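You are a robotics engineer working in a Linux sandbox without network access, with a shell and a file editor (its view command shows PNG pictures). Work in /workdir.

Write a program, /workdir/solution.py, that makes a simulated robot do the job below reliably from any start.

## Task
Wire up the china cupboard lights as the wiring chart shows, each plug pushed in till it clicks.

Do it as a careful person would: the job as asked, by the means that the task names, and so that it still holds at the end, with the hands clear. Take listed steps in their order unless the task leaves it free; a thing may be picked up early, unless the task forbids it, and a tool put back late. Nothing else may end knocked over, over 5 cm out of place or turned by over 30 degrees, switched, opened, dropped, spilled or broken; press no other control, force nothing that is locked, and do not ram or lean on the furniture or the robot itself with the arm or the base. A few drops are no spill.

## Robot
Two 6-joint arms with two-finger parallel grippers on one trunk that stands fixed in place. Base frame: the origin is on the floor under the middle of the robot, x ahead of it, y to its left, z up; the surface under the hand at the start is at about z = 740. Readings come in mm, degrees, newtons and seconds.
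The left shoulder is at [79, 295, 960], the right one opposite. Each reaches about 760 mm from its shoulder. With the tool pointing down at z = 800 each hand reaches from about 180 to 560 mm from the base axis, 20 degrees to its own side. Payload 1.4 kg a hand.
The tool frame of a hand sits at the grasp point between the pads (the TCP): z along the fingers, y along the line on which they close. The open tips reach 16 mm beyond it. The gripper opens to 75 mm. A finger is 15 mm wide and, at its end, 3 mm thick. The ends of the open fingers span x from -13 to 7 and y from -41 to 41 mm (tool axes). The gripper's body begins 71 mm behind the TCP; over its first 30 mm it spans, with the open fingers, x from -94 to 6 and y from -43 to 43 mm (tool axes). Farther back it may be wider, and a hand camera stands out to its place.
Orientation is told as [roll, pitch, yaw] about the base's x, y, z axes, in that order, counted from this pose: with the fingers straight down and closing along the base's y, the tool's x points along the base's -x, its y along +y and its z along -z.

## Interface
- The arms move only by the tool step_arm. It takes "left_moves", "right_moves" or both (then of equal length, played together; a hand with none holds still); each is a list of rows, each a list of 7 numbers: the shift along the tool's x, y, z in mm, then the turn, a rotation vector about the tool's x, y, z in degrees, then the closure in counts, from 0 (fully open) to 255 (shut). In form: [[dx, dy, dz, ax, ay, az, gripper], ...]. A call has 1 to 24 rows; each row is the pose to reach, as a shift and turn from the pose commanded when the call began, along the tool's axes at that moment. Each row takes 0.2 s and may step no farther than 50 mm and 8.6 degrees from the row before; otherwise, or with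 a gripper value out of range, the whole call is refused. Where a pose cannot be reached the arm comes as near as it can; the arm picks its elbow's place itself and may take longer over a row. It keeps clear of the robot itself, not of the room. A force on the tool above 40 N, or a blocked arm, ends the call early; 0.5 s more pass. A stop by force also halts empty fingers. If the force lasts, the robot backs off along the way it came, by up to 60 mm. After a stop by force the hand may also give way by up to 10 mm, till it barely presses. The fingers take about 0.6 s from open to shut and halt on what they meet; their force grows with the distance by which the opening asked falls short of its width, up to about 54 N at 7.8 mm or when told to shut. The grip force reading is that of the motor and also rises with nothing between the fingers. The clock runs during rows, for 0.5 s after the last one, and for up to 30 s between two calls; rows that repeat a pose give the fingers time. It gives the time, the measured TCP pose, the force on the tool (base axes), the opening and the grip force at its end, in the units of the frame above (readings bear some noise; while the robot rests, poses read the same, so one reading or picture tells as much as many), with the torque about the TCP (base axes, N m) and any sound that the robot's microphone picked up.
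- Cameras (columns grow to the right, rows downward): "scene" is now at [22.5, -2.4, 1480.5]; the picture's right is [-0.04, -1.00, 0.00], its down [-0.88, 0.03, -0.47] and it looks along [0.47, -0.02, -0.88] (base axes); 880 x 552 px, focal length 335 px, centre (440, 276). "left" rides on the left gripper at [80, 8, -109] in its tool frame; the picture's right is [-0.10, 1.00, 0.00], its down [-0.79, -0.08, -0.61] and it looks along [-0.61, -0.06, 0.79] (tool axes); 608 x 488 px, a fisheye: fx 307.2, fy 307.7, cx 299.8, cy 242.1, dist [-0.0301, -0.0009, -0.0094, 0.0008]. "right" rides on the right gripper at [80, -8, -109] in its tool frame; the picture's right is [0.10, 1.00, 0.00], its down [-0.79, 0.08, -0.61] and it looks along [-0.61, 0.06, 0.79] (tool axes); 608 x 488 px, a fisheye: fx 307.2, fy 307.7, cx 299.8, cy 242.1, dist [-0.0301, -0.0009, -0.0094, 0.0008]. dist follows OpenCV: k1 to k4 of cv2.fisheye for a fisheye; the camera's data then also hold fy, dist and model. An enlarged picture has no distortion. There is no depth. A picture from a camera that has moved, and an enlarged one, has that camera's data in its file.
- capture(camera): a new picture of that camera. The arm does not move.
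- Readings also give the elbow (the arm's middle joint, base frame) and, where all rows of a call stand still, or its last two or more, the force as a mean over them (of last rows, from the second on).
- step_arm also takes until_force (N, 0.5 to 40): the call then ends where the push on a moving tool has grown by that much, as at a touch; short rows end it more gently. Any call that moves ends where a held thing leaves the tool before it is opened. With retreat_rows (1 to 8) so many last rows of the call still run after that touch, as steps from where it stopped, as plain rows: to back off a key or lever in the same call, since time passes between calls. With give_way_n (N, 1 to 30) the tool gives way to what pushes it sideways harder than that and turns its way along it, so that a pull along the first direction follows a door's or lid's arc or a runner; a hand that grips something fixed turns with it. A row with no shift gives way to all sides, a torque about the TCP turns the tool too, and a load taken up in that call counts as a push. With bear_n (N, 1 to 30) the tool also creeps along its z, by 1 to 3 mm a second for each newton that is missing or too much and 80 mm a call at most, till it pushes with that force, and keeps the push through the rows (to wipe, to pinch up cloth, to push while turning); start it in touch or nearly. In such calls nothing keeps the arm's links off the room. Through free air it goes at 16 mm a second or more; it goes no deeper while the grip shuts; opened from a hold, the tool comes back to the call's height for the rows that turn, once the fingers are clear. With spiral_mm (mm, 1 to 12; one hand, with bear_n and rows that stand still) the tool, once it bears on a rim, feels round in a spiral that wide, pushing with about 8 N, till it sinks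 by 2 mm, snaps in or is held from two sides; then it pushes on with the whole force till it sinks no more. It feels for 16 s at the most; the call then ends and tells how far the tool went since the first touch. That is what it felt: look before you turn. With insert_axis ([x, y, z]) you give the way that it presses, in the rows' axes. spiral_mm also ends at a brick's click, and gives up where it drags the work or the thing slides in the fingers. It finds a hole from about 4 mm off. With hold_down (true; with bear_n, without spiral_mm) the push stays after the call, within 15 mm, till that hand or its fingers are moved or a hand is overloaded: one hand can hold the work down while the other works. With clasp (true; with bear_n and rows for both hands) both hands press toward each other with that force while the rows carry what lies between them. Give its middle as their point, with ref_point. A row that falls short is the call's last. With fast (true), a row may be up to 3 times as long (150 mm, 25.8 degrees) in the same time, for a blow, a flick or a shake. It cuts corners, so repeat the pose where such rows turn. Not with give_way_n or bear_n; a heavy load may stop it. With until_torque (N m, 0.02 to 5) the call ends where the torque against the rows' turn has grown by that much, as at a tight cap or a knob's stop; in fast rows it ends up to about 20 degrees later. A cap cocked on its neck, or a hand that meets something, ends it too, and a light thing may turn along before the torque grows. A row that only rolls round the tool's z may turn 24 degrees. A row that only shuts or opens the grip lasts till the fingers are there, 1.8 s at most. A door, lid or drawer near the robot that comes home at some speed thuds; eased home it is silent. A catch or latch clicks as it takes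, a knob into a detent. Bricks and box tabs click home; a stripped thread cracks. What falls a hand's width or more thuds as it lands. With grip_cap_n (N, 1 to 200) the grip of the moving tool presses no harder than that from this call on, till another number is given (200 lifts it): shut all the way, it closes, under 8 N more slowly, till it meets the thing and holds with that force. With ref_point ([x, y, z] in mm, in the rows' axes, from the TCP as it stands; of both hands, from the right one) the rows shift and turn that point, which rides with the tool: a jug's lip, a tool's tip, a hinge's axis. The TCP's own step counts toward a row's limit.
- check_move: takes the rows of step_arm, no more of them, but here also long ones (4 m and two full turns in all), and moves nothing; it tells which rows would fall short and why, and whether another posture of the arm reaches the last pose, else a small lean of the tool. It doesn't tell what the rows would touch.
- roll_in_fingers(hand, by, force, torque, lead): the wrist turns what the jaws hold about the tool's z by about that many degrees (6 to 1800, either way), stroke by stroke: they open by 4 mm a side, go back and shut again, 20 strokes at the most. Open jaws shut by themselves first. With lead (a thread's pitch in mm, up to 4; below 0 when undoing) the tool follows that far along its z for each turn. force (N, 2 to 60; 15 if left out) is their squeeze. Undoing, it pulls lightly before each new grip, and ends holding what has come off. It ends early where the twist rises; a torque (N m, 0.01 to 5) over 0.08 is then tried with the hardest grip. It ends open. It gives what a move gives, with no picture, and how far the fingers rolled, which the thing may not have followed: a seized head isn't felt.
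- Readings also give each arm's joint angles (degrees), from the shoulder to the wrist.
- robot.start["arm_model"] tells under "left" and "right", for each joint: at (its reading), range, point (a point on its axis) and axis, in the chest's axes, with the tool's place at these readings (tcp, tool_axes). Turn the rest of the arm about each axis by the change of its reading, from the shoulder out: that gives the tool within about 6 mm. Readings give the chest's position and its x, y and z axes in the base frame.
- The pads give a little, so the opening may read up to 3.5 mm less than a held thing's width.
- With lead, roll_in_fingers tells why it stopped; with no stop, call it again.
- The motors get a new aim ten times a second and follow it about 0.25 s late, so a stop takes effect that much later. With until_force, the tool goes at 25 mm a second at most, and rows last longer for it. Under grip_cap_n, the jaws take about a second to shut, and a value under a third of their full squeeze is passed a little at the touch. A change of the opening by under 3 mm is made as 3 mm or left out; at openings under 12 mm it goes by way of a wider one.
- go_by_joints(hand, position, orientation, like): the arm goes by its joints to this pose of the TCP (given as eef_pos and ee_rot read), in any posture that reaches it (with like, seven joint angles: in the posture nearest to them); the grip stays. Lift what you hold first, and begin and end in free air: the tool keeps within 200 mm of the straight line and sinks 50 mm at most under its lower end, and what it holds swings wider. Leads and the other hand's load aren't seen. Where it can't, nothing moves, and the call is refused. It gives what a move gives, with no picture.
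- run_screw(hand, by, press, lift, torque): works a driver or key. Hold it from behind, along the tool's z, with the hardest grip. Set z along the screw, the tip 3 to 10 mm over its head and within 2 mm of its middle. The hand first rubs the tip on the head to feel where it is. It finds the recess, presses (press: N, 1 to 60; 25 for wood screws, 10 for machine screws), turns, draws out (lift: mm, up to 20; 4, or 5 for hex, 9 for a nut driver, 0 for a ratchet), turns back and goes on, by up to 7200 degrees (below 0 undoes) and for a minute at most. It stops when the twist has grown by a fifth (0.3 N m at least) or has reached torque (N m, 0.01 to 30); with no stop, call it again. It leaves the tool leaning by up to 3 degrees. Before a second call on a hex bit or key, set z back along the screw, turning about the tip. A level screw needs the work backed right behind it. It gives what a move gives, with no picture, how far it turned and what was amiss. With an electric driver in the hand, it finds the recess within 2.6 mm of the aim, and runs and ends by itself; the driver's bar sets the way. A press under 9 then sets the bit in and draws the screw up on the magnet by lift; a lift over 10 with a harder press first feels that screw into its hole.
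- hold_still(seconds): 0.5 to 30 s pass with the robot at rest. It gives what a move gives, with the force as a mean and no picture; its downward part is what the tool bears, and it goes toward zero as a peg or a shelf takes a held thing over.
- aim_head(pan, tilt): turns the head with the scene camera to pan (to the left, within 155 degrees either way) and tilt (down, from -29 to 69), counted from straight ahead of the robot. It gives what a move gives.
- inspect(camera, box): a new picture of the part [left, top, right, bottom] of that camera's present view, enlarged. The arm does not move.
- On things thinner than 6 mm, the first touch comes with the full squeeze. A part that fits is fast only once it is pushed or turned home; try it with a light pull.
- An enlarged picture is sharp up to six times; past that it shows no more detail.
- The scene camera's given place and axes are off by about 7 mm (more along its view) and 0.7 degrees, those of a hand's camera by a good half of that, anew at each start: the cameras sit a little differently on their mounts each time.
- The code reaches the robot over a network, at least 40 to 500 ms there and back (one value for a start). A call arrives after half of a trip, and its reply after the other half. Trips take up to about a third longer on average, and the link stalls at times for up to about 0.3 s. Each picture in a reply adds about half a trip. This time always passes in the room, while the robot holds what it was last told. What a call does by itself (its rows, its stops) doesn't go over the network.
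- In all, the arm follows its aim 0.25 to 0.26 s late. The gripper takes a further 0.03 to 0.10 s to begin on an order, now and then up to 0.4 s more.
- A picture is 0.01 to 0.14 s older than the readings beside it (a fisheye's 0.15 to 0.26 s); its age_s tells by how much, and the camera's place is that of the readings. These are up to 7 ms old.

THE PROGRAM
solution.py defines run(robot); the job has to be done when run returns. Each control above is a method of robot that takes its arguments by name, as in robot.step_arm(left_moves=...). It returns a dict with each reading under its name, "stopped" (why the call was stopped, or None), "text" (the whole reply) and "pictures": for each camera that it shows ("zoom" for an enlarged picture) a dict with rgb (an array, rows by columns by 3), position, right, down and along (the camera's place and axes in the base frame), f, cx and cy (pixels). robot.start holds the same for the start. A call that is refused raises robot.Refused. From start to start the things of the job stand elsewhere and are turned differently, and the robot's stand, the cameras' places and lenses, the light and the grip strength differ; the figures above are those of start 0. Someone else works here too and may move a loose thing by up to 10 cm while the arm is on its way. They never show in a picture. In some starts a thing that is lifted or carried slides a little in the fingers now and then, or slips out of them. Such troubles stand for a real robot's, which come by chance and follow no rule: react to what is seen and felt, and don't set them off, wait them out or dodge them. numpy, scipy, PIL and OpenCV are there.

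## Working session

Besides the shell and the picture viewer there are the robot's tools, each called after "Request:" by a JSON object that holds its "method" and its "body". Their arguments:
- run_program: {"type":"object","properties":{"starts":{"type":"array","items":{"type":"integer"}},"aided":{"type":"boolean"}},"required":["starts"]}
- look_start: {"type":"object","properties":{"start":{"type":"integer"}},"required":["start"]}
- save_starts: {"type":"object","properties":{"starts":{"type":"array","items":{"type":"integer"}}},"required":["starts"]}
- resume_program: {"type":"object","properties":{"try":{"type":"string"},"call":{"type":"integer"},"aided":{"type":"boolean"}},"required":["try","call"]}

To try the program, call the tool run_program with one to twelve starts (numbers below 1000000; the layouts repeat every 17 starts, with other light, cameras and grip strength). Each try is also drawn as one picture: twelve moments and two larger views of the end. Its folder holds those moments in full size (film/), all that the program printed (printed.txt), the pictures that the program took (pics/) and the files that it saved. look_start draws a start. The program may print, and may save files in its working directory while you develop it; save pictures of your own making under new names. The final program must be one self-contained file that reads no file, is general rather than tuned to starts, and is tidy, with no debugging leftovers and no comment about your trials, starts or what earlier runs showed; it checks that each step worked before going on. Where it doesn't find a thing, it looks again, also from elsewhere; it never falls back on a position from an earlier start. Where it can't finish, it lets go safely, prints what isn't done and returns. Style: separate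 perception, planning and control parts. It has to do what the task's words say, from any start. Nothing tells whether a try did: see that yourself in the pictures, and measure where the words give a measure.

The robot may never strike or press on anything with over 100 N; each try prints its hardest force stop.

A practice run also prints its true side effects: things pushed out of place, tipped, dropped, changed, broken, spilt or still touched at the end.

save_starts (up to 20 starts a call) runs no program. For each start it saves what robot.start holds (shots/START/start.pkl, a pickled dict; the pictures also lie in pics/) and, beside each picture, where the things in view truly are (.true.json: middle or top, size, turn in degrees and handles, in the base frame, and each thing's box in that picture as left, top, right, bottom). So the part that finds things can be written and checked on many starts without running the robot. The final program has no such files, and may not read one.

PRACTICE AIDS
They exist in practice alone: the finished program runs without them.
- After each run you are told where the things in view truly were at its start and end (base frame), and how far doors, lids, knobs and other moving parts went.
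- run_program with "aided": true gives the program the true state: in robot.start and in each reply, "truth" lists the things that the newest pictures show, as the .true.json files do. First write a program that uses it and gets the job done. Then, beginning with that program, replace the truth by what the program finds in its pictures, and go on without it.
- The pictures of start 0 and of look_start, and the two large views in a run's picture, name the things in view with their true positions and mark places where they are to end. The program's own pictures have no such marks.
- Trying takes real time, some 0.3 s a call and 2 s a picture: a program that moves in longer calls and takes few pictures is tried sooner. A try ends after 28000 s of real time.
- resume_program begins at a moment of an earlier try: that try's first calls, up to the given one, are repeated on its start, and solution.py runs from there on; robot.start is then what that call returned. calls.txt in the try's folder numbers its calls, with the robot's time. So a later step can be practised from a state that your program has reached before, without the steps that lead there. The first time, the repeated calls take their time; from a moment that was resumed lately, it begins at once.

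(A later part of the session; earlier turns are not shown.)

```bash
cd /workdir && cat parts/g_survey.py parts/h_kin.py parts/i_plan.py
```

```text
# ======================================================================================
# Perception: the whole table, as the head camera shows it
# ======================================================================================

SURVEY_LOW, SURVEY_HIGH = (-340, -490), (20, 570)
UNTRACED = 120.0


@dataclass(eq=False)
class Lead:
    plugs: tuple
    cord: Cord
    covers: list = field(default_factory=list)  # (lead, how far from this one's middle) for each that lies across it

    @property
    def colour(self):
        return self.plugs[0].colour

    @property
    def sockets(self):
        return {plug.socket for plug in self.plugs if plug.socket}

    @cached_property
    def line(self):
        """Points a millimetre apart along the whole lead, from one plug's front to the other's."""
        path = self.cord.path
        first, last = sorted(self.plugs, key=lambda plug: np.linalg.norm(plug.tail[:2] - path[0]))
        fronts = [(plug.middle + PLUG_LENGTH / 2 * heading(plug.yaw))[:2] for plug in (first, last)]
        corners = np.vstack([fronts[0], path, fronts[1]])
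        lengths = np.r_[0, np.cumsum(np.linalg.norm(np.diff(corners, axis=0), axis=1))]
        return np.stack([np.interp(np.arange(lengths[-1]), lengths, values) for values in corners.T], axis=1)

    @property
    def span(self):
        return self.line[:, 1].min(), self.line[:, 1].max()

    def mate(self, plug):
        return self.plugs[plug is self.plugs[0]]


class Survey:
    """The leads, each with its two plugs; filled tells the colour of the plug that was put in each socket."""

    def __init__(self, view, filled, earlier=None):
        self.view, self.filled, self.plugs, self.leads = view, [], [], []
        for colour in COLOURS:
            count = sum(link.colour == colour for link in WIRING)
            seated = [seated_plug(colour, socket) for socket in filled if filled[socket] == colour]
            loose = view.plugs(colour)
            if len(seated) + sum(plug.score > 0.7 for plug in loose) > 2 * count:
                seated = [plug for plug in seated if self.shows_seated(plug)]
            plugs = (seated + loose)[:2 * count + 1]
            leads = self._pair(plugs, earlier.leads if earlier else [])
            self.leads += sorted(leads, key=lambda lead: lead.cord.cost - UNTRACED * len(lead.sockets))[:count]
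            self.filled += [plug.socket for plug in seated]
            self.plugs += plugs
        for a, b in itertools.combinations(self.leads, 2):
            self._cross(a, b)

    def shows_seated(self, plug):
        """Whether a plug's sleeve and the start of its cord are seen where they are when it is in its socket."""
        line = np.array([self.view.apparent(plug.tail - back * X) for back in range(-2, 7)])
        shown = [self.view.at(self.view.masks[plug.colour], line + aside * Y) for aside in (-2, 0, 2)]
        hidden = 1 - self.view.at(self.view.seen.astype(np.float32), line)
        return (np.max(shown, axis=0) + hidden).mean() > 0.5

    def _cross(self, a, b):
        """Where two leads cross, the one whose colour is broken lies under the other."""
        gaps = cdist(a.line, b.line)
        labels, count = ndimage.label(gaps < 2.5, np.ones((3, 3)))
        for places in ndimage.minimum_position(gaps, labels, range(1, count + 1)):
            shown = [self.view.at(self.view.masks[lead.colour], lead.line[max(k - 5, 0):k + 6]).min()
                     for lead, k in zip((a, b), places)]
            if abs(shown[0] - shown[1]) > 0.2:
                under, over, k = (a, b, places[0]) if shown[0] < shown[1] else (b, a, places[1])
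                under.covers.append((over, abs(k - len(under.line) / 2)))

    def _pair(self, plugs, earlier):
        """Match plugs in twos by their cords; two that were a lead before and have not moved are likely to be one."""
        cords = {}
        for plug in plugs if len(plugs) > 1 else ():
            others = [other for other in plugs if other is not plug]
            for other, cord in zip(others, trace_cords(self.view, plug, others)):
                pair = frozenset((plug, other))
                cords[pair] = min(cords.get(pair, cord), cord, key=lambda c: c.cost)

        def cost(pair):
            unmoved = any(all(min(np.linalg.norm(new.middle - old.middle) for new in pair) < 15 for old in lead.plugs)
                          for lead in earlier)
            return min(cords[pair].cost, UNTRACED / 3 if unmoved else UNTRACED)

        def best(rest):
            if not rest:
                return 0.0, []
            total, leads = best(rest[1:])
            options = [(total + 0.9 * UNTRACED * rest[0].score, leads)]
            for other in rest[1:]:
                pair = frozenset((rest[0], other))
                total, leads = best([plug for plug in rest if plug not in pair])
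                options.append((total + cost(pair), leads + [Lead((rest[0], other), cords[pair])]))
            return min(options, key=lambda option: option[0])

        return best(plugs)[1]

# ======================================================================================
# Planning: what an arm can reach, and how it yields
# ======================================================================================

JOINT_STIFFNESS = np.array([80.0, 80.0, 80.0, 10.0, 10.0, 10.0])  # N m a radian, from the shoulder to the wrist
JOINT_TORQUES = np.array([20.0, 20.0, 20.0, 5.0, 5.0, 5.0])  # N m that the joints have left for pushing


class Kinematics:
    """One arm's joints, from the robot's own model of them; poses are in the base frame."""

    def __init__(self, model, chest):
        self.moving = [k for k, axis in enumerate(model["axis"]) if np.any(axis)]
        self.home = np.array(model["at"], float)[self.moving]
        self.limits = np.array(model["range"], float)[self.moving].T
        self.points = chest(np.array(model["point"])[self.moving])
        self.axes = unit(np.array(model["axis"])[self.moving]) @ chest.R.T
        self.tool = chest @ Pose(model["tcp"], Rotation.from_matrix(np.array(model["tool_axes"]).T).as_matrix())

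    def forward(self, angles):
        """The tool's pose, and its Jacobian in mm and radians for each radian of the joints."""
        moved, axes, points = Pose(np.zeros(3), np.eye(3)), [], []
        for point, axis, R in zip(self.points, self.axes, turn(self.axes * (angles - self.home)[:, None])):
            axes.append(moved.R @ axis)
            points.append(moved(point))
            moved = moved @ Pose(point - R @ point, R)
        tool = moved @ self.tool
        return tool, np.hstack([np.cross(axes, tool.p - np.array(points)), axes]).T

    def solve(self, pose, angles=None, margin=3.0):
        """Joint angles for a pose, at least margin inside their limits; None if there are none."""
        angles, weights = self.home if angles is None else angles, np.repeat([1.0, 150.0], 3)
        least = np.inf
        for attempt in range(40):
            tool, jacobian = self.forward(angles)
            miss = weights * np.r_[pose.p - tool.p, np.radians(turn_vector(pose.R @ tool.R.T))]
            size = np.linalg.norm(miss)
            if size < 0.1:
                return angles
            if attempt > 12 and size > 0.97 * least:
                break
            least, jacobian = min(least, size), weights[:, None] * jacobian
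            change = np.degrees(np.linalg.solve(jacobian.T @ jacobian + 30 * np.eye(6), jacobian.T @ miss))
            angles = np.clip(angles + change * min(1, 20 / np.abs(change).max()),
                             self.limits[0] + margin, self.limits[1] - margin)
        return None

    def torques(self, angles, force, point):
        """The joint torques with which a point of the tool, given in its own axes, pushes with a force."""
        tool, jacobian = self.forward(angles)
        return jacobian.T @ np.r_[force, np.cross(tool.R @ point, force)] / 1000

    def most_push(self, angles, direction, point):
        """The force at which a joint's torque runs out, or its command reaches the end of its range."""
        torques = self.torques(angles, direction, point)
        room = np.where(torques > 0, self.limits[1] - angles, angles - self.limits[0])
        return (np.minimum(np.radians(room) * JOINT_STIFFNESS, JOINT_TORQUES) / (np.abs(torques) + 1e-9)).min()

    def displacement(self, angles, change):
        """How the tool moves in the base frame when the joints change by so much."""
        return self.forward(angles + change)[0] @ self.forward(angles)[0].inverse()

    def leaning(self, pose, force, point, near):
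        """The command that leaves the soft joints at this pose while a point of the tool pushes with a force."""
        angles = self.solve(pose, near, 0.0)
        angles = near if angles is None else angles
        return self.displacement(angles, np.degrees(self.torques(angles, force, point) / JOINT_STIFFNESS)) @ pose


def pose_error(a, b):
    return np.r_[a.p - b.p, turn_vector(a.R @ b.R.T)]


class Calibration:
    """Learns how an arm's readings differ from its true pose in the row frame.

    A Kalman filter holds an offset for each joint and a shift and turn of the row.  What these leave
    unexplained of the last sighting is play in the joints, and holds only until the arm moves far.
    """

    def __init__(self, kinematics, row):
        self.kinematics, self.row = kinematics, row
        self.state, self.play = np.zeros(12), np.zeros(6)
        self.cover = np.diag(np.array([1.5, 1.5, 1.5, 2.5, 2.5, 2.5, 15, 10, 8, 0.3, 0.3, 0.7]) ** 2)

    def frame(self, state):
        return Pose(state[6:9], turn(state[9:])) @ self.row.inverse()

    def explained(self, reading, angles, state):
        return self.frame(state) @ self.kinematics.displacement(angles, state[:6]) @ reading

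    def true_pose(self, reading, angles):
        pose = self.explained(reading, angles, self.state)
        return Pose(pose.p + self.play[:3], turn(self.play[3:]) @ pose.R)

    def in_base(self, pose):
        return self.frame(self.state).inverse() @ Pose(pose.p - self.play[:3], turn(-self.play[3:]) @ pose.R)

    def as_read(self, pose, angles):
        """What the readings say when the tool truly is at this pose, with the joints near these angles."""
        return self.kinematics.displacement(angles, self.state[:6]).inverse() @ self.in_base(pose)

    def learn(self, reading, angles, pose, cover):
        expected = self.explained(reading, angles, self.state)
        jacobian = np.stack([pose_error(self.explained(reading, angles, self.state + step), expected) / 0.01
                             for step in 0.01 * np.eye(12)], axis=1)
        play = np.diag(np.repeat([1.5, 0.4], 3) ** 2)
        weighed = np.linalg.inv(jacobian @ self.cover @ jacobian.T + play + cover)
        gain, miss = self.cover @ jacobian.T @ weighed, pose_error(pose, expected)
        self.state, self.cover = self.state + gain @ miss, self.cover - gain @ jacobian @ self.cover
        self.play = play @ np.linalg.solve(play + cover, pose_error(pose, self.explained(reading, angles, self.state)))


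# ======================================================================================
# Planning: grasps, and room for the hand
# ======================================================================================

WORK_PITCH = -36.0  # the fingers lean toward the units, so that the gripper's body and camera both stay clear
LEVEL = Pose(np.zeros(3), tool_rotation(0, WORK_PITCH, 0))  # the tool, in axes that are level when it plugs in
TIP_DROP = 16.8  # from the TCP down to the lowest corner of a finger
USUAL_HOLD = np.array([8.0, 0.0, -9.8, 0.0, 0.0])  # a held plug's state, in the level axes
PAD_TO_MIDDLE = 1.6  # how far behind its middle a plug is gripped
ROBOT_BODY = np.array([[-500.0, -410, 0], [168, 410, 858]])  # the box in the base frame that a hand cannot enter
HOVER, FULL_OPENING = 70.0, 75.0
ROLLS = (0, 10, -10, 20, -20, 30, -30, 38, -38, 42, -42, 46, -46)
MOST_PUSH = 33.0
FINGER_EDGE = [(10, -57, 26), (8, -10, 8), (6.5, 16, 3), (-5.5, 16, 3), (-20, -2.5, 6), (-30, -17.5, 11),
               (-45, -34, 17), (-60, -47, 23), (-84, -56, 26)]  # x, z and thickness round a finger's outline

Grip = namedtuple("Grip", "pitch swing cost")  # swing: the hand's yaw less the plug's
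PLUGGING_GRIPS = [Grip(WORK_PITCH, swing, cost) for swing, cost in ((0, 0), (12, 8), (-12, 8), (24, 20), (-24, 20))]
TURNING_GRIPS = [Grip(pitch, swing, 10 + swing / 12 + (pitch - WORK_PITCH) / 3)
                 for swing in (0, 180) for pitch in (WORK_PITCH, -18.0, 0.0) if (pitch, swing) != (WORK_PITCH, 0)]


def grasp_pose(middle, yaw, grip):
    """The tool's pose with its fingertips on the table, either side of a plug that lies there."""
    pad = 2 + 4 * grip.pitch / WORK_PITCH
    place = middle - PAD_TO_MIDDLE * heading(yaw) - pad * heading(yaw + grip.swing)
    return Pose([*place[:2], TIP_DROP], tool_rotation(0, grip.pitch, yaw + grip.swing))


def tip_in_tool(state):
    """The pose of a held plug's pin tip on the tool, x along the plug."""
    R = turn(state[4] * Z) @ turn(-state[3] * Y)
    return LEVEL.inverse() @ Pose(state[:3] + PLUG_NOSE * R[:, 0], R)


def plugging_pose(socket, state, gap, roll):
    """The tool's pose that puts a held plug's tip straight in front of a socket, the hand rolled about the plug."""
    return Pose(SOCKETS[socket] - gap * X, turn(roll * X)) @ tip_in_tool(state).inverse()


@lru_cache(maxsize=None)
def hand_points(opening):
    edge = np.vstack([np.linspace(a, b, 6) for a, b in zip(FINGER_EDGE, FINGER_EDGE[1:])])
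    fingers = [(x, side * (opening / 2 + share * thick), z) for x, z, thick in edge for side in (-1, 1) for share in (0, 1)]
    palm = itertools.product(np.linspace(-96, 12, 6), np.linspace(-52, 52, 5), (-62, -110))
    camera = itertools.product((40, 72, 104), (-22, 0, 22), (-104, -136))
    return np.array([*fingers, *palm, *camera])


def meets_robot(reading):
    points = reading(hand_points(FULL_OPENING))
    return bool(np.all((points > ROBOT_BODY[0]) & (points < ROBOT_BODY[1]), axis=1).any())


def clearance(pose, opening, filled=()):
    """The least distance from the hand to the units and to the plugs in these sockets."""
    points = pose(hand_points(opening))
    boxes = [((0, u.middle - u.width / 2, 0), (UNIT_DEPTH, u.middle + u.width / 2, UNIT_HEIGHT)) for u in UNITS.values()]
    boxes += [((6, u.middle - 32, 0), (UNIT_DEPTH, u.middle + 32, LAMP_HEIGHT)) for u in UNITS.values() if u.name == "LIGHT"]
    boxes += [(SOCKETS[s] - [PLUG_LENGTH + SLEEVE_LENGTH, PLUG_RADIUS, PLUG_RADIUS], SOCKETS[s] + [0, PLUG_RADIUS, PLUG_RADIUS])
              for s in filled]
    low, high = np.array(boxes, float).transpose(1, 0, 2)[:, :, None]
    return float(np.linalg.norm(np.maximum(np.maximum(low - points, points - high), 0), axis=2).min())


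def can_plug(arm, socket, state, roll, filled):
    return (clearance(plugging_pose(socket, state, -PIN_LENGTH, roll), 20, filled) > 2
            and arm.reaches(plugging_pose(socket, state, -PIN_LENGTH - 5, roll))
            and arm.reaches(plugging_pose(socket, state, 40, roll).shifted(40 * Z)))


def choose_roll(arm, socket, state, filled):
    """The least that the hand has to lean sideways to put a plug in a socket; None if it cannot."""
    return next((roll for roll in ROLLS if can_plug(arm, socket, state, roll, filled)), None)


def push_limit(arm, socket, state, roll):
    angles = arm.posture(plugging_pose(socket, state, -PIN_LENGTH / 2, roll))
    angles = arm.angles if angles is None else angles
    return min(MOST_PUSH, arm.kinematics.most_push(angles, arm.in_base(X), tip_in_tool(state).p))


def strongest_roll(arm, socket, state, roll, filled):
    """The roll, within reach from this one, at which the wrist's joints share the load of a push best."""
    rolls = [roll]
    for way in (-1, 1):
        onward = sorted((other for other in ROLLS if way * (other - roll) > 0), key=lambda other: way * other)
        rolls += itertools.takewhile(lambda other: can_plug(arm, socket, state, other, filled), onward)
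    return max(rolls, key=lambda other: push_limit(arm, socket, state, other) - abs(other - roll) / 60)


def finger_clutter(view, plug, grip, opening):
    """How much of other plugs and cords lies where the fingers come down and close, from 0 to 1."""
    along, aside = np.meshgrid(np.arange(-14.0, 7), np.arange(9.5, opening / 2 + 5))
    ahead = heading(plug.yaw)
    strips = [view.at(view.things, plug.middle + along[..., None] * ahead + side * aside[..., None] * np.cross(Z, ahead))
              for side in (-1, 1)]
    return min(1.0, sum(strip.sum() for strip in strips) / 120)


def choose_opening(view, plug, grip):
    """The opening to come down with, and the clutter that it meets."""
    needed = PLUG_LENGTH * abs(np.sin(np.radians(grip.swing)))
    options = [(finger_clutter(view, plug, grip, opening + needed), opening + needed) for opening in (30, 25, 21)]
    clutter, opening = min(options, key=lambda option: option[0] - 0.008 * option[1])
    return round(opening), clutter
```

```bash
cd /workdir && cat parts/j_layout.py parts/k_next.py parts/l_head.py
```

```text
# ======================================================================================
# Planning: laying the leads out, each in front of its sockets
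# ======================================================================================
# A lead is moved by lifting it at the middle of its cord.  It hangs clear of the others, and when
# it is lowered with a backward sweep it lies in a U with both plugs pointing at the units.

PLACES = sorted({link.place for link in WIRING} | {450, 320, 165, -5, -185, -360})
LOOP_HALF_WIDTH, CORD_OPENING = 70.0, 28.0
HANG_HEIGHT, HANG_LEAN = 230.0, 30.0
RISING_PATH = ((0, 0), (0.2, 45), (0.6, 100), (1, 150), (1, HANG_HEIGHT))  # the share of the way across, and z
LAYING_PATH = ((-125, HANG_HEIGHT), (-125, 150), (-160, 105), (-190, 50), (-200, 15), (-222, 6))  # x and z
DRAGGING_PATH = ((0, 0), (0.1, 25), (0.9, 25), (1, 5))
CORD_PITCHES = (0.0, -15.0)

Lift = namedtuple("Lift", "arm lead place rising crossing laying")


def cord_pose(place, pitch, yaw, lean=0.0):
    """The tool's pose with the fingers' lowest corner at this place; aloft it leans forward, to reach farther."""
    R = turn(-(lean + (HANG_LEAN - lean) * place[2] / HANG_HEIGHT) * Y) @ tool_rotation(0, pitch, yaw)
    return Pose(place - R @ [6.5 * (pitch < 0), 0, 16], R)


def laying_path(y, pitch, yaw, lean=0.0):
    return [cord_pose(np.array([x, y, z], float), pitch, yaw, lean) for x, z in LAYING_PATH]


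def hanging_point(lead):
    """Where to hold a lifted lead: over a cord that is looped through it, which then drops out between its plugs."""
    outline = lead.line.astype(np.float32)
    for other, _ in lead.covers:
        inside = [point for point in other.line if cv2.pointPolygonTest(outline, point, False) > 0]
        if inside and any(over is lead for over, _ in other.covers):
            return np.r_[inside[len(inside) // 2], 0.0]
    return np.r_[lead.line.mean(axis=0), 0.0]


def rising_path(place, target, pitch, yaw):
    """It starts leaning back a little, so that a finger beyond the table's edge does not catch on it."""
    swing = np.copysign(90, yaw) - yaw
    return [cord_pose(place + share * (target - place) + z * Z, pitch, yaw + swing * z / HANG_HEIGHT, -4.0)
            for share, z in RISING_PATH]


def lies_ready(lead, place, slack):
    left, right = sorted(lead.plugs, key=lambda plug: -plug.middle[1])
    misses = [abs((left.middle[1] + right.middle[1]) / 2 - place) / 20, abs(left.middle[1] - right.middle[1] - 55) / 28]
    misses += [max(abs(plug.middle[0] + 100) / 40, abs(plug.yaw) / 20) for plug in lead.plugs]
    return max(misses) < slack


def crowding(place, low, high):
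    """The cost of laying a lead at a place beside one that takes up the row from low to high."""
    return (max(0.0, min(place + LOOP_HALF_WIDTH - low, high - place + LOOP_HALF_WIDTH)) / 28) ** 2


class Layout:
    """Finds the fewest lifts that bring a loose lead to the place of every open link."""

    def __init__(self, arms):
        self.lifts, self.failures = [], []
        self.ways = list(itertools.product(arms, CORD_PITCHES))
        self.layings = [[self._layings(arm, pitch, place) for place in PLACES] for arm, pitch in self.ways]
        self.laying_costs = np.array([[1 - pitch / 100 if paths else np.inf for paths in row]
                                      for row, (_, pitch) in zip(self.layings, self.ways)])
        self.retaking_costs = np.array([[0 if any(all(arm.reaches(laying_path(place + k, pitch, yaw + k)[-1]) for k in (-10, 10))
                                                  for yaw in paths) else np.inf for place, paths in zip(PLACES, row)]
                                        for row, (arm, pitch) in zip(self.layings, self.ways)])

    @staticmethod
    def _layings(arm, pitch, place):
        """The paths by which an arm can lay a lead at a place, for each way round of the hand."""
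        paths = {}
        for lean, yaw in itertools.product((0, -20), (90, -90)):
            path = laying_path(place, pitch, yaw, lean)
            if yaw not in paths and all(map(arm.reaches, [path[0], path[2], path[-1]])):
                paths[yaw] = path
        return paths

    def _grasps(self, survey, lead, arm, reach):
        """Places on a cord to take it by, up to so far from its middle, as (cost, place, yaw), cheapest first."""
        line, options = lead.line, []
        others = np.vstack([line[:30], line[-30:]] + [other.line for other in survey.leads if other is not lead])
        for k in range(max(len(line) // 2 - reach, 60), min(len(line) // 2 + reach, len(line) - 60) + 1, 8):
            room = np.linalg.norm(np.vstack([others, line[:k - 60], line[k + 60:]]) - line[k], axis=1).min()
            tried = sum(0.4 + (lift.arm is arm) for lift in self.failures if np.linalg.norm(lift.rising[0].p[:2] - line[k]) < 14)
            cost = ((k - len(line) / 2) / 30) ** 2 + 3 * ramp(-room, -24, -6) + tried
            options += [(cost, np.r_[line[k], 0.0], wrap(yaw_of(line[k + 12] - line[k - 12]) + half)) for half in (0, 180)]
        return sorted(options, key=lambda option: option[0])

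    def _hold(self, survey, lead, arm, pitch):
        """The cheapest way for an arm to pick a lead up, as (cost, path)."""
        target = hanging_point(lead)
        for cost, place, yaw in self._grasps(survey, lead, arm, 48):
            path = rising_path(place, target, pitch, yaw)
            if all(map(arm.reaches, path[::2])) and clearance(path[0], CORD_OPENING, survey.filled) > 8:
                return cost, path
        return np.inf, None

    def _drag(self, survey, lead):
        """A short drag, by the side of its loop, that brings a lead's middle within reach; None if there is none."""
        middle = lead.line[len(lead.line) // 2]
        shift = np.clip([min(LAYING_PATH[-1][0] - middle[0], -40 - lead.line[:, 0].max()),
                         np.clip(middle[1], PLACES[1], PLACES[-2]) - middle[1], 0], -90, 90)
        options = [(cost - pitch / 15, arm, pitch, place, yaw) for arm, pitch in self.ways
                   for cost, place, yaw in self._grasps(survey, lead, arm, 144) if np.linalg.norm(shift) > 20]
        for _, arm, pitch, place, yaw in sorted(options, key=lambda option: option[0]):
            path = [cord_pose(place + share * shift + z * Z, pitch, yaw) for share, z in DRAGGING_PATH]
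            if all(arm.reaches(pose.shifted(-8 * X)) and clearance(pose, CORD_OPENING, survey.filled) > 8 for pose in path):
                return Lift(arm, lead, None, path[:2], path[2:3], path[3:])
        return None

    def _search(self, survey, leads, links, holds):
        """The first lift of the cheapest plan, as the lead's and the place's index; None if it needs none.

        The table of costs to go has an axis for each lead: its places, and last the lead as it lies now.
        """
        def along(k, values):
            return np.reshape(values, [-1 if j == k else 1 for j in range(len(leads))]).astype(np.float32)

        def pinning(lead, over, reach):
            depth = min(lead.span[1] - over.span[0], over.span[1] - lead.span[0])
            return (1.5 - reach / 160) * min(depth / 45, 1) ** 2 * unmoved.get(over, 1)

        to_go, now = np.zeros((len(PLACES) + 1,) * len(leads), np.float32), (-1,) * len(leads)
        for link in links:
            slack = 1 + 0.3 * sum(lift.place == link.place for lift in self.lifts)
            there = sum(along(k, [place == link.place for place in PLACES] + [lies_ready(lead, link.place, slack)])
                        for k, lead in enumerate(leads) if lead.colour == link.colour)
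            to_go += 12 * (there == 0)
        unmoved = {lead: along(k, [0] * len(PLACES) + [1]) for k, lead in enumerate(leads)}
        spans = [[(place - LOOP_HALF_WIDTH, place + LOOP_HALF_WIDTH) for place in PLACES] + [lead.span] for lead in leads]
        steps = {}
        for k, lead in enumerate(leads):
            pinned = unmoved[lead] * sum(pinning(lead, *cover) for cover in lead.covers)
            taking = np.c_[self.retaking_costs, [cost for cost, _ in holds[k]]]
            for p, place in enumerate(PLACES):
                beside = [along(j, [crowding(place, *ends) for ends in spans[j]]) for j in range(len(leads)) if j != k]
                beside += [min(crowding(place, *other.span), 3) for other in survey.leads if other not in leads]
                carrying = (taking + self.laying_costs[:, [p]]).min(axis=0)
                carrying[-1] += sum(1.5 for lift in self.lifts if lift.place == place and lift.lead.colour == lead.colour
                                    and abs(np.mean(lift.lead.span) - np.mean(lead.span)) < 40)
                steps[k, p] = along(k, carrying) + pinned + pinned ** 2, sum(beside)
        stay = to_go[now]
        for _ in range(7):
            for (k, p), (carrying, landing) in steps.items():
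                np.minimum(to_go, carrying + (landing + to_go.take([p], axis=k)), out=to_go)
        totals = {(k, p): (carrying + landing + to_go.take([p], axis=k))[now] for (k, p), (carrying, landing) in steps.items()}
        best = min(totals, key=totals.get, default=None)
        return best if best and totals[best] < stay else None

    def next_lift(self, survey):
        """The next lift to make; None if all lies ready or no lift helps."""
        leads = [lead for lead in survey.leads if not lead.sockets and lead.cord.cost < UNTRACED]
        links = []
        for link in WIRING:
            spare = sum(lead.colour == link.colour for lead in leads) - sum(other.colour == link.colour for other in links)
            if spare and not set(link.sockets) & set(survey.filled):
                links.append(link)
        holds = [[self._hold(survey, lead, *way) for way in self.ways] for lead in leads]
        for lead, ways in zip(leads, holds):
            ready = any(link.colour == lead.colour and lies_ready(lead, link.place, 1) for link in links)
            drags = sum(lift.place is None and lift.lead.colour == lead.colour for lift in self.lifts)
            if not ready and drags < 4 and all(path is None for _, path in ways) and (drag := self._drag(survey, lead)):
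                self.lifts.append(drag)
                return drag
        first = self._search(survey, leads, links, holds)
        if first is None:
            return None
        k, p = first
        way = np.argmin([cost for cost, _ in holds[k]] + self.laying_costs[:, p])
        (arm, pitch), rising, paths = self.ways[way], holds[k][way][1], self.layings[way][p]
        yaw = np.copysign(90, -rising[-1].R[1, 0])
        final = yaw if yaw in paths else -yaw
        halfway = np.array([LAYING_PATH[0][0], (rising[-1].p[1] + PLACES[p]) / 2, HANG_HEIGHT])
        crossing = [cord_pose(halfway, pitch, (yaw + final) / 2), paths[final][0]]
        self.lifts.append(Lift(arm, leads[k], PLACES[p], rising, crossing, paths[final][1:]))
        return self.lifts[-1]


# ======================================================================================
# Planning: which plug goes where next
# ======================================================================================

TETHER = 275.0  # how far the tails of one lead may be taken apart
Move = namedtuple("Move", "arm plug grip socket spot")  # with a spot (a Plug), it is only laid down there


class Planner:
    def __init__(self, arms):
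        self.arms, self.history, self.filled, self.pluggers = arms, [], [], {}

    def arms_for(self, socket):
        if socket not in self.pluggers:
            rolls = {arm: choose_roll(arm, socket, USUAL_HOLD, self.filled) for arm in self.arms}
            self.pluggers[socket] = {arm: abs(roll) for arm, roll in rolls.items() if roll is not None}
        return self.pluggers[socket]

    def can_grasp(self, arm, plug, grip):
        pose = grasp_pose(plug.middle, plug.yaw, grip)
        return (all(clearance(pose.shifted(rise * Z), 30, self.filled) > 3 for rise in np.linspace(0, HOVER, 8))
                and arm.reaches(pose) and arm.reaches(pose.shifted(HOVER * Z)))

    @staticmethod
    def wishes(survey):
        """Which plugs could go into which sockets next, each as (cost, lead, plug, socket)."""
        loose = [lead for lead in survey.leads if not lead.sockets]
        for turn_number, link in enumerate(WIRING):
            empty = [socket for socket in link.sockets if socket not in survey.filled]
            if len(empty) == 1:
                for lead in survey.leads:
                    if lead.sockets == set(link.sockets) - set(empty):
                        yield -200.0, lead, next(plug for plug in lead.plugs if not plug.socket), empty[0]
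            leads = [lead for lead in loose if lead.colour == link.colour]
            if len(empty) == 2 and leads:
                lead = min(leads, key=lambda lead: abs(np.mean(lead.span) - link.place))
                loose.remove(lead)
                plugs = sorted(lead.plugs, key=lambda plug: plug.middle[1])
                for plug, socket in zip(plugs, sorted(empty, key=lambda socket: SOCKETS[socket][1])):
                    yield 120.0 * turn_number + 60 * empty.index(socket), lead, plug, socket

    def next_move(self, survey):
        self.filled, self.pluggers = survey.filled, {}
        options = []
        for cost, lead, plug, socket in self.wishes(survey):
            for arm, grip in itertools.product(self.arms, PLUGGING_GRIPS + TURNING_GRIPS):
                direct = grip in PLUGGING_GRIPS and arm in self.arms_for(socket)
                tried = sum(15 + 25 * (arm is move.arm and grip == move.grip) for move in self.history
                            if move.plug.colour == plug.colour and np.linalg.norm(move.plug.middle - plug.middle) < 20)
                options.append((cost + grip.cost + 45 * (not direct) + tried + self.arms_for(socket).get(arm, 0) / 3
                                + 40 * choose_opening(survey.view, plug, grip)[1], direct, lead, arm, plug, grip, socket))
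        for _, direct, lead, arm, plug, grip, socket in sorted(options, key=lambda option: option[0]):
            if self.can_grasp(arm, plug, grip):
                spot = None if direct else self.spot(survey, lead, plug, arm, grip, socket)
                if direct or spot:
                    self.history.append(Move(arm, plug, grip, socket, spot))
                    return self.history[-1]
        return None

    def spot(self, survey, lead, plug, arm, grip, socket):
        """A clear place where this arm can lay the plug so that an arm that reaches the socket can take it."""
        view, mate = survey.view, lead.mate(plug)
        blocked = ((view.things > 0.4) | (view.table == 0)).astype(np.uint8)
        own = np.round(np.vstack([lead.cord.path, plug.middle[:2] + 10 * heading(plug.yaw)[:2]]) - view.corner)
        for a, b in zip(own[:-1].astype(int), own[:-1].astype(int)):
            cv2.circle(blocked, (int(a[1]), int(a[0])), 5, 0, -1)
        room = ndimage.distance_transform_edt(1 - blocked)
        grip = grip._replace(swing=180 * round(grip.swing / 180))
        options = []
        for x, y, yaw in itertools.product(range(-170, -60, 15), range(-400, 481, 15), (0, 20, -20, 45, -45, 70, -70)):
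            spot = Plug(plug.colour, np.array([x, y, PLUG_RADIUS]), yaw)
            span = np.linalg.norm(spot.tail - mate.tail)
            if (mate.socket and span > TETHER) or np.linalg.norm(spot.tail - SOCKETS[socket]) > 350:
                continue
            free = view.at(room, spot.middle + np.arange(-20, 21, 10)[:, None] * heading(yaw)).min()
            options.append((abs(yaw) / 2 + 2 * max(0.0, 28 - free) + 0.03 * abs(y - SOCKETS[socket][1])
                            + 0.1 * max(0.0, span - 150) + 0.1 * abs(x + 100), spot))
        known = {}
        for _, spot in sorted(options, key=lambda option: option[0]):
            key = (spot.middle[0] // 30, spot.middle[1] // 30, spot.yaw)
            if known.get(key, True):
                known[key] = (self.can_grasp(arm, spot, grip) and
                              any(all(self.can_grasp(taker, spot, PLUGGING_GRIPS[k]) for k in (1, 2))
                                  for taker in self.arms_for(socket)))
                if known[key]:
                    return spot
        return None


# ======================================================================================
# Control: the head
# ======================================================================================

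ROW_SEARCH = np.array([520.0, -70.0, 740.0])  # the middle of the space, in the base frame, in which the row is sought


HEAD_VIEWS = ((0, 60), (-18, 52), (18, 52), (0, 68))  # pan and tilt


class Head:
    """Looks the table over with the scene camera."""

    def __init__(self, robot):
        self.robot, self.row, self.views = robot, Pose(ROW_SEARCH, np.eye(3)), itertools.cycle(HEAD_VIEWS)
        self.turn_elsewhere()

    def turn_elsewhere(self):
        pan, tilt = next(self.views)
        self.robot.aim_head(pan=pan, tilt=tilt)
        self.lens, self.camera = Picture(self.robot.capture(camera="scene")["pictures"]["scene"]), None

    def photograph(self):
        """Three enlarged strips that cover the table and the units' fronts."""
        camera = self.camera or self.row.inverse() @ self.lens.stated_pose
        margin, pictures = 0 if self.camera else 70, []
        edges = np.linspace(SURVEY_LOW[1] - margin, SURVEY_HIGH[1] + margin, 4)
        for right, left in zip(edges, edges[1:]):
            corners = [(x, y, z) for x, z in ((SURVEY_LOW[0], 0), (margin, UNIT_HEIGHT + 10)) for y in (right - 10, left + 10)]
            pixels = self.lens.pixels(camera.inverse()(corners))
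            box = np.r_[np.maximum(pixels.min(axis=0), 0), np.minimum(pixels.max(axis=0), self.lens.size)]
            pictures.append(Picture(self.robot.inspect(camera="scene", box=box.astype(int).tolist())["pictures"]["zoom"]))
        return pictures

    def look(self, filled):
        for _ in range(2 * len(HEAD_VIEWS)):
            pictures = self.photograph()
            guess = self.row.inverse() @ pictures[0].stated_pose
            found = locate_camera(pictures, guess, guess.p, [60, 120, 15, 0.6, 0.6, 3], (200, 110), taken=filled)
            if found:
                self.camera = found[0]
                return pictures
            self.turn_elsewhere()
        raise Setback("the row of units is not seen")

    def find_row(self):
        row = self.look(())[0].stated_pose @ self.camera.inverse()
        self.row = Pose([*row.p[:2], (row.p[2] + 2 * ROW_SEARCH[2]) / 3], turn(yaw_of(row.R[:, 0]) * Z))
        return self.row

    def survey(self, filled, earlier):
        return Survey(TopView(self.look(filled), self.camera, SURVEY_LOW, SURVEY_HIGH), filled, earlier)
```

```bash
cd /workdir && cat parts/m_arm.py parts/z_job.py; cat exp/rec.py
```

```text
# ======================================================================================
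# Control: one arm and its camera
# ======================================================================================

HAND_ZOOM = 100
PARK = np.array([230.0, 490.0, 980.0])  # beside the table and out of the head camera's view, in the base frame
JOINT_MARGINS = np.array([5.0, 5, 25, 6, 8, 6])


def closure(opening):
    return int(np.clip(round(255 * (1 - opening / FULL_OPENING)), 0, 255))


def between(a, b, share):
    return Pose(a.p + share * (b.p - a.p), turn(share * turn_vector(b.R @ a.R.T)) @ a.R)


class Arm:
    """Moves a hand to true poses in the row frame, by keeping track of how far its readings are off."""

    def __init__(self, robot, side):
        self.robot, self.side, self.sign = robot, side, 1 if side == "left" else -1
        start = robot.start
        chest = Pose(start["chest position"], np.array(start["chest axes"]).T)
        self.kinematics = Kinematics(start["arm_model"][side], chest)
        self.calibration, self.snapped = None, False
        self._read(start)
        self.commanded, self.closure = self.reading, closure(self.opening)
        self.lens = Picture(start["pictures"][side])
        self.mount = self.reading.inverse() @ self.lens.stated_pose

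    def _read(self, reply):
        self.stopped = reply.get("stopped")
        self.reading = Pose(reply[self.side + "_eef_pos"], tool_rotation(*reply[self.side + "_ee_rot"]))
        self.force = np.array(reply[self.side + "_contact_force"], float)
        self.opening = reply[self.side + "_gripper_width"]
        self.snapped = self.snapped or any(word in str(reply.get("heard")) for word in ("snap", "click"))
        self.angles = np.array(reply[self.side + "_joint angles"], float)[self.kinematics.moving]

    def set_row(self, row):
        self.calibration = Calibration(self.kinematics, row)

    @property
    def pose(self):
        """Where the tool truly is."""
        return self.calibration.true_pose(self.reading, self.angles)

    @property
    def camera(self):
        return self.pose @ self.mount

    def in_base(self, direction):
        return self.calibration.frame(self.calibration.state).R.T @ direction

    def posture(self, pose):
        """The joint angles for a true pose; None if it is out of reach."""
        angles = self.kinematics.solve(self.calibration.in_base(pose), margin=JOINT_MARGINS)
        return None if angles is None or meets_robot(self.calibration.as_read(pose, angles)) else angles

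    def reaches(self, pose):
        return self.posture(pose) is not None

    def as_read(self, pose):
        angles = self.kinematics.solve(self.calibration.in_base(pose), margin=0.0)
        return self.calibration.as_read(pose, self.angles if angles is None else angles - self.calibration.state[:6])

    def glide(self, targets, step, rest=0):
        """Move the command through these poses along straight lines, by at most step mm a row; False if stopped."""
        poses = [self.commanded]
        for target in targets:
            origin = poses[-1]
            count = int(np.ceil(max(np.linalg.norm(target.p - origin.p) / step, 1e-3,
                                    np.linalg.norm(turn_vector(target.R @ origin.R.T)) / 7.5)))
            poses += [between(origin, target, k / count) for k in range(1, count + 1)]
        poses = poses[1:] + poses[-1:] * rest
        for first in range(0, len(poses), 24):
            batch = poses[first:first + 24]
            steps = [self.commanded.inverse() @ pose for pose in batch]
            rows = [[*step.p.tolist(), *turn_vector(step.R).tolist(), self.closure] for step in steps]
            self._read(self.robot.step_arm(**{self.side + "_moves": rows}))
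            self.commanded = self.reading if self.stopped else batch[-1]
            if self.stopped:
                print("  STOP", self.stopped)
                return False
        return True

    def move(self, *targets, step=25.0, rest=0):
        """Go through true poses in free air; False if the hand was stopped or fell short."""
        if np.linalg.norm(targets[-1].p - self.pose.p) > 100:
            self.calibration.play = np.zeros(6)
        arrived = self.glide([self.as_read(target) for target in targets], step, rest)
        lag = pose_error(self.commanded, self.reading)
        if np.linalg.norm(lag[:3]) > 14 or np.linalg.norm(lag[3:]) > 5:
            print("  LAG", lag, self.force)
            self.commanded, arrived = self.reading, False
        return arrived

    def nudge(self, target, step=3.0):
        """Change the command by what the tool still lacks of a near pose, which leaves the joints' lag out of it."""
        lacking = pose_error(self.calibration.as_read(target, self.angles), self.reading)
        self.glide([Pose(self.commanded.p + lacking[:3], turn(lacking[3:]) @ self.commanded.R)], step, rest=1)

    def lean(self, anchor, point, forces, twists=None):
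        """From the command that just holds the tool still, push a point of it along the row's x with each force in turn."""
        way = self.in_base(X)
        return self.glide([self.kinematics.leaning(anchor.turned(twist * way, anchor(point)), force * way, point, self.angles)
                           for force, twist in zip(forces, twists or itertools.repeat(0))], 45.0)

    def park(self):
        self.glide([Pose(PARK * [1, self.sign, 1], FINGERS_DOWN)], 45.0)

    def grip(self, opening, rest=4):
        self.closure = closure(opening)
        self.glide([], 1.0, rest)

    def photograph(self, spot=None, size=HAND_ZOOM):
        """The camera's whole view, or an enlarged part of it round a spot given in tool axes."""
        if spot is None:
            return Picture(self.robot.capture(camera=self.side)["pictures"][self.side])
        middle = np.clip(self.lens.pixels(self.mount.inverse()(spot)), size / 2, self.lens.size - size / 2)
        corner = np.round(middle - size / 2).astype(int)
        reply = self.robot.inspect(camera=self.side, box=[*corner.tolist(), *(corner + size).tolist()])
        return Picture(reply["pictures"]["zoom"])

    def mask(self, picture):
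        return hand_mask(picture, self.mount, self.opening + 1.5)

    def locate(self, pictures, taken, doubt=12):
        """Correct the tool's pose by the row's landmarks in these pictures; False if they are not seen."""
        found = locate_camera(pictures, self.camera, self.pose.p, [doubt] * 3 + [4] * 3, (28 + doubt, 23 + doubt),
                              [self.mask(picture) for picture in pictures], taken)
        if found:
            self.surprise = np.r_[pose_error(found[0] @ self.mount.inverse(), self.pose)[:3], np.sqrt(np.trace(found[1][:3, :3]))]
            self.calibration.learn(self.reading, self.angles, found[0] @ self.mount.inverse(), found[1])
        return found is not None


# ======================================================================================
# Control: the job
# ======================================================================================

MOST_MOVES, MOST_LOOKS = 70, 6


class Job:
    """Looks, makes one move, and looks again, until every socket has its plug."""

    def __init__(self, robot):
        self.robot, self.filled, self.survey = robot, {}, None
        self.arms = [Arm(robot, side) for side in ("left", "right")]
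        self.hands = {arm: Hand(arm, self.filled) for arm in self.arms}
        self.head = self.planner = self.layout = None

    def prepare(self):
        for arm in self.arms:
            arm.park()
        self.head = Head(self.robot)
        row = self.head.find_row()
        for arm, hand in self.hands.items():
            arm.set_row(row)
            hand.calibrate()
            arm.park()
        self.planner, self.layout = Planner(self.arms), Layout(self.arms)

    def look(self, attempt):
        """Survey the table: with the head as it stands, then with the head turned, then from either hand."""
        if attempt in (2, 3):
            self.survey = self.hands[self.arms[attempt - 2]].survey(self.survey)
        else:
            if attempt:
                self.head.turn_elsewhere()
            self.survey = self.head.survey(self.filled, self.survey)
        for socket in set(self.filled) - set(self.survey.filled):
            print("The plug has come out of", *socket)
            del self.filled[socket]
        survey = self.survey
        print("SURVEY", *["%s%d[%s]%s" % (l.colour[0], l.cord.cost, " ".join(p.socket[0][0] + p.socket[1] if p.socket else "%d,%d,%d" % (*p.middle[:2], p.yaw) for p in l.plugs), "c" * len(l.covers)) for l in sorted(survey.leads, key=lambda l: -l.span[0]) if len(l.sockets) < 2 or l.cord.cost > 40], [p.socket for p in survey.plugs if p.socket and not survey.shows_seated(p)] or "")

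    def next_move(self):
        """The next lift or move of a plug; None when the job is done or no look shows anything to do."""
        for attempt in range(MOST_LOOKS):
            self.look(attempt)
            if len(self.filled) == len(SOCKETS):
                break
            begun = any(len(lead.sockets) == 1 for lead in self.survey.leads)
            move = (None if begun else self.layout.next_lift(self.survey)) or self.planner.next_move(self.survey)
            if move:
                return move
        return None

    def make(self, move):
        hand = self.hands[move.arm]
        if isinstance(move, Lift):
            print("LIFT %s %s%d>%s pitch %d" % (move.arm.side, move.lead.colour, np.mean(move.lead.span), move.place, np.degrees(np.arcsin(move.rising[0].R[2, 0]))))
            hand.lift(move)
        else:
            print("MOVE", move.arm.side, move.plug.colour, move.plug.middle[:2], move.grip[:2], move.socket, move.spot and (move.spot.middle[:2], move.spot.yaw))
            hand.take(move.plug, move.grip)
            if move.spot:
                hand.lay_down(move.spot, move.grip)
            else:
                hand.plug_in(move.socket)
                self.filled[move.socket] = move.plug.colour
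        hand.let_go()

    def work(self):
        self.prepare()
        for move in itertools.islice(iter(self.next_move, None), MOST_MOVES):
            try:
                self.make(move)
            except (Setback, self.robot.Refused) as setback:
                print("Setback:", setback)
                if isinstance(move, Lift):
                    self.layout.failures.append(move)
                self.hands[move.arm].give_up()

    def report(self):
        empty = [" ".join(socket) for socket in SOCKETS if socket not in self.filled]
        print("Not done: no plug has clicked into " + ", ".join(empty) if empty else "All ten plugs have clicked in.")


def run(robot):
    job = Job(robot)
    try:
        job.work()
    except (Setback, robot.Refused) as setback:
        print("Stopped:", setback)
    job.report()

# ---- practice only: record and replay
import pickle as _pk, json as _js, os as _os, glob as _gl, io as _io
np.set_printoptions(precision=1,suppress=True,linewidth=170)
def _pack(r):
    r=dict(r); r['pictures']={k:{**v,'rgb':cv2.imencode('.png',np.asarray(v['rgb'],np.uint8),[cv2.IMWRITE_PNG_COMPRESSION,1])[1]} for k,v in (r.get('pictures') or {}).items()}; return r
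def _unpack(r):
    r=dict(r); r['pictures']={k:{**v,'rgb':cv2.imdecode(v['rgb'],1)} for k,v in r['pictures'].items()}; return r
def _load(path):
    out=[]
    with open(path,'rb') as f:
        try:
            while True: out.append(_pk.load(f))
        except (EOFError,_pk.UnpicklingError): pass
    return out
class EndOfTape(BaseException): pass
class Tape:
    def __init__(s,robot,old=None,upto=0):
        s.robot,s.n,s.old=robot,0,[]
        s.Refused=robot.Refused if robot else type('Refused',(Exception,),{})
        if robot and robot.start['clock']>0:
            j=_js.load(open('/workdir/exp/resume.json')); old,upto=j['try'],j['call']
        if old: s.old=_load(f'/workdir/runs/{old}/tape.pkl')[:upto+1]
        s.out=open('tape.pkl','wb') if robot else None
        s.start=_unpack(s.old[0][2]) if s.old else robot.start
        s.put(('start',{},_pack(s.start)))
    def put(s,e):
        if s.out: _pk.dump(e,s.out); s.out.flush()
    def __getattr__(s,name):
        def call(**kw):
            s.n+=1
            if s.n<len(s.old):
                e=s.old[s.n]
                if e[0]!=name: print('TAPE MISMATCH',s.n,e[0],name); raise EndOfTape()
                s.put(e); return _unpack(e[2])
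            if not s.robot: raise EndOfTape()
            r=getattr(s.robot,name)(**kw); s.put((name,kw,_pack(r))); return r
        return call
_run=run
def run(robot):
    import builtins,traceback
    log=open('log.txt','w'); t=Tape(robot)
    def p(*a):
        builtins.print(t.n,*a,file=log,flush=True)
        if str(a[0]).startswith(('END','Not done','All ')): builtins.print(*a)
    globals()['print']=p
    _run(t)
```

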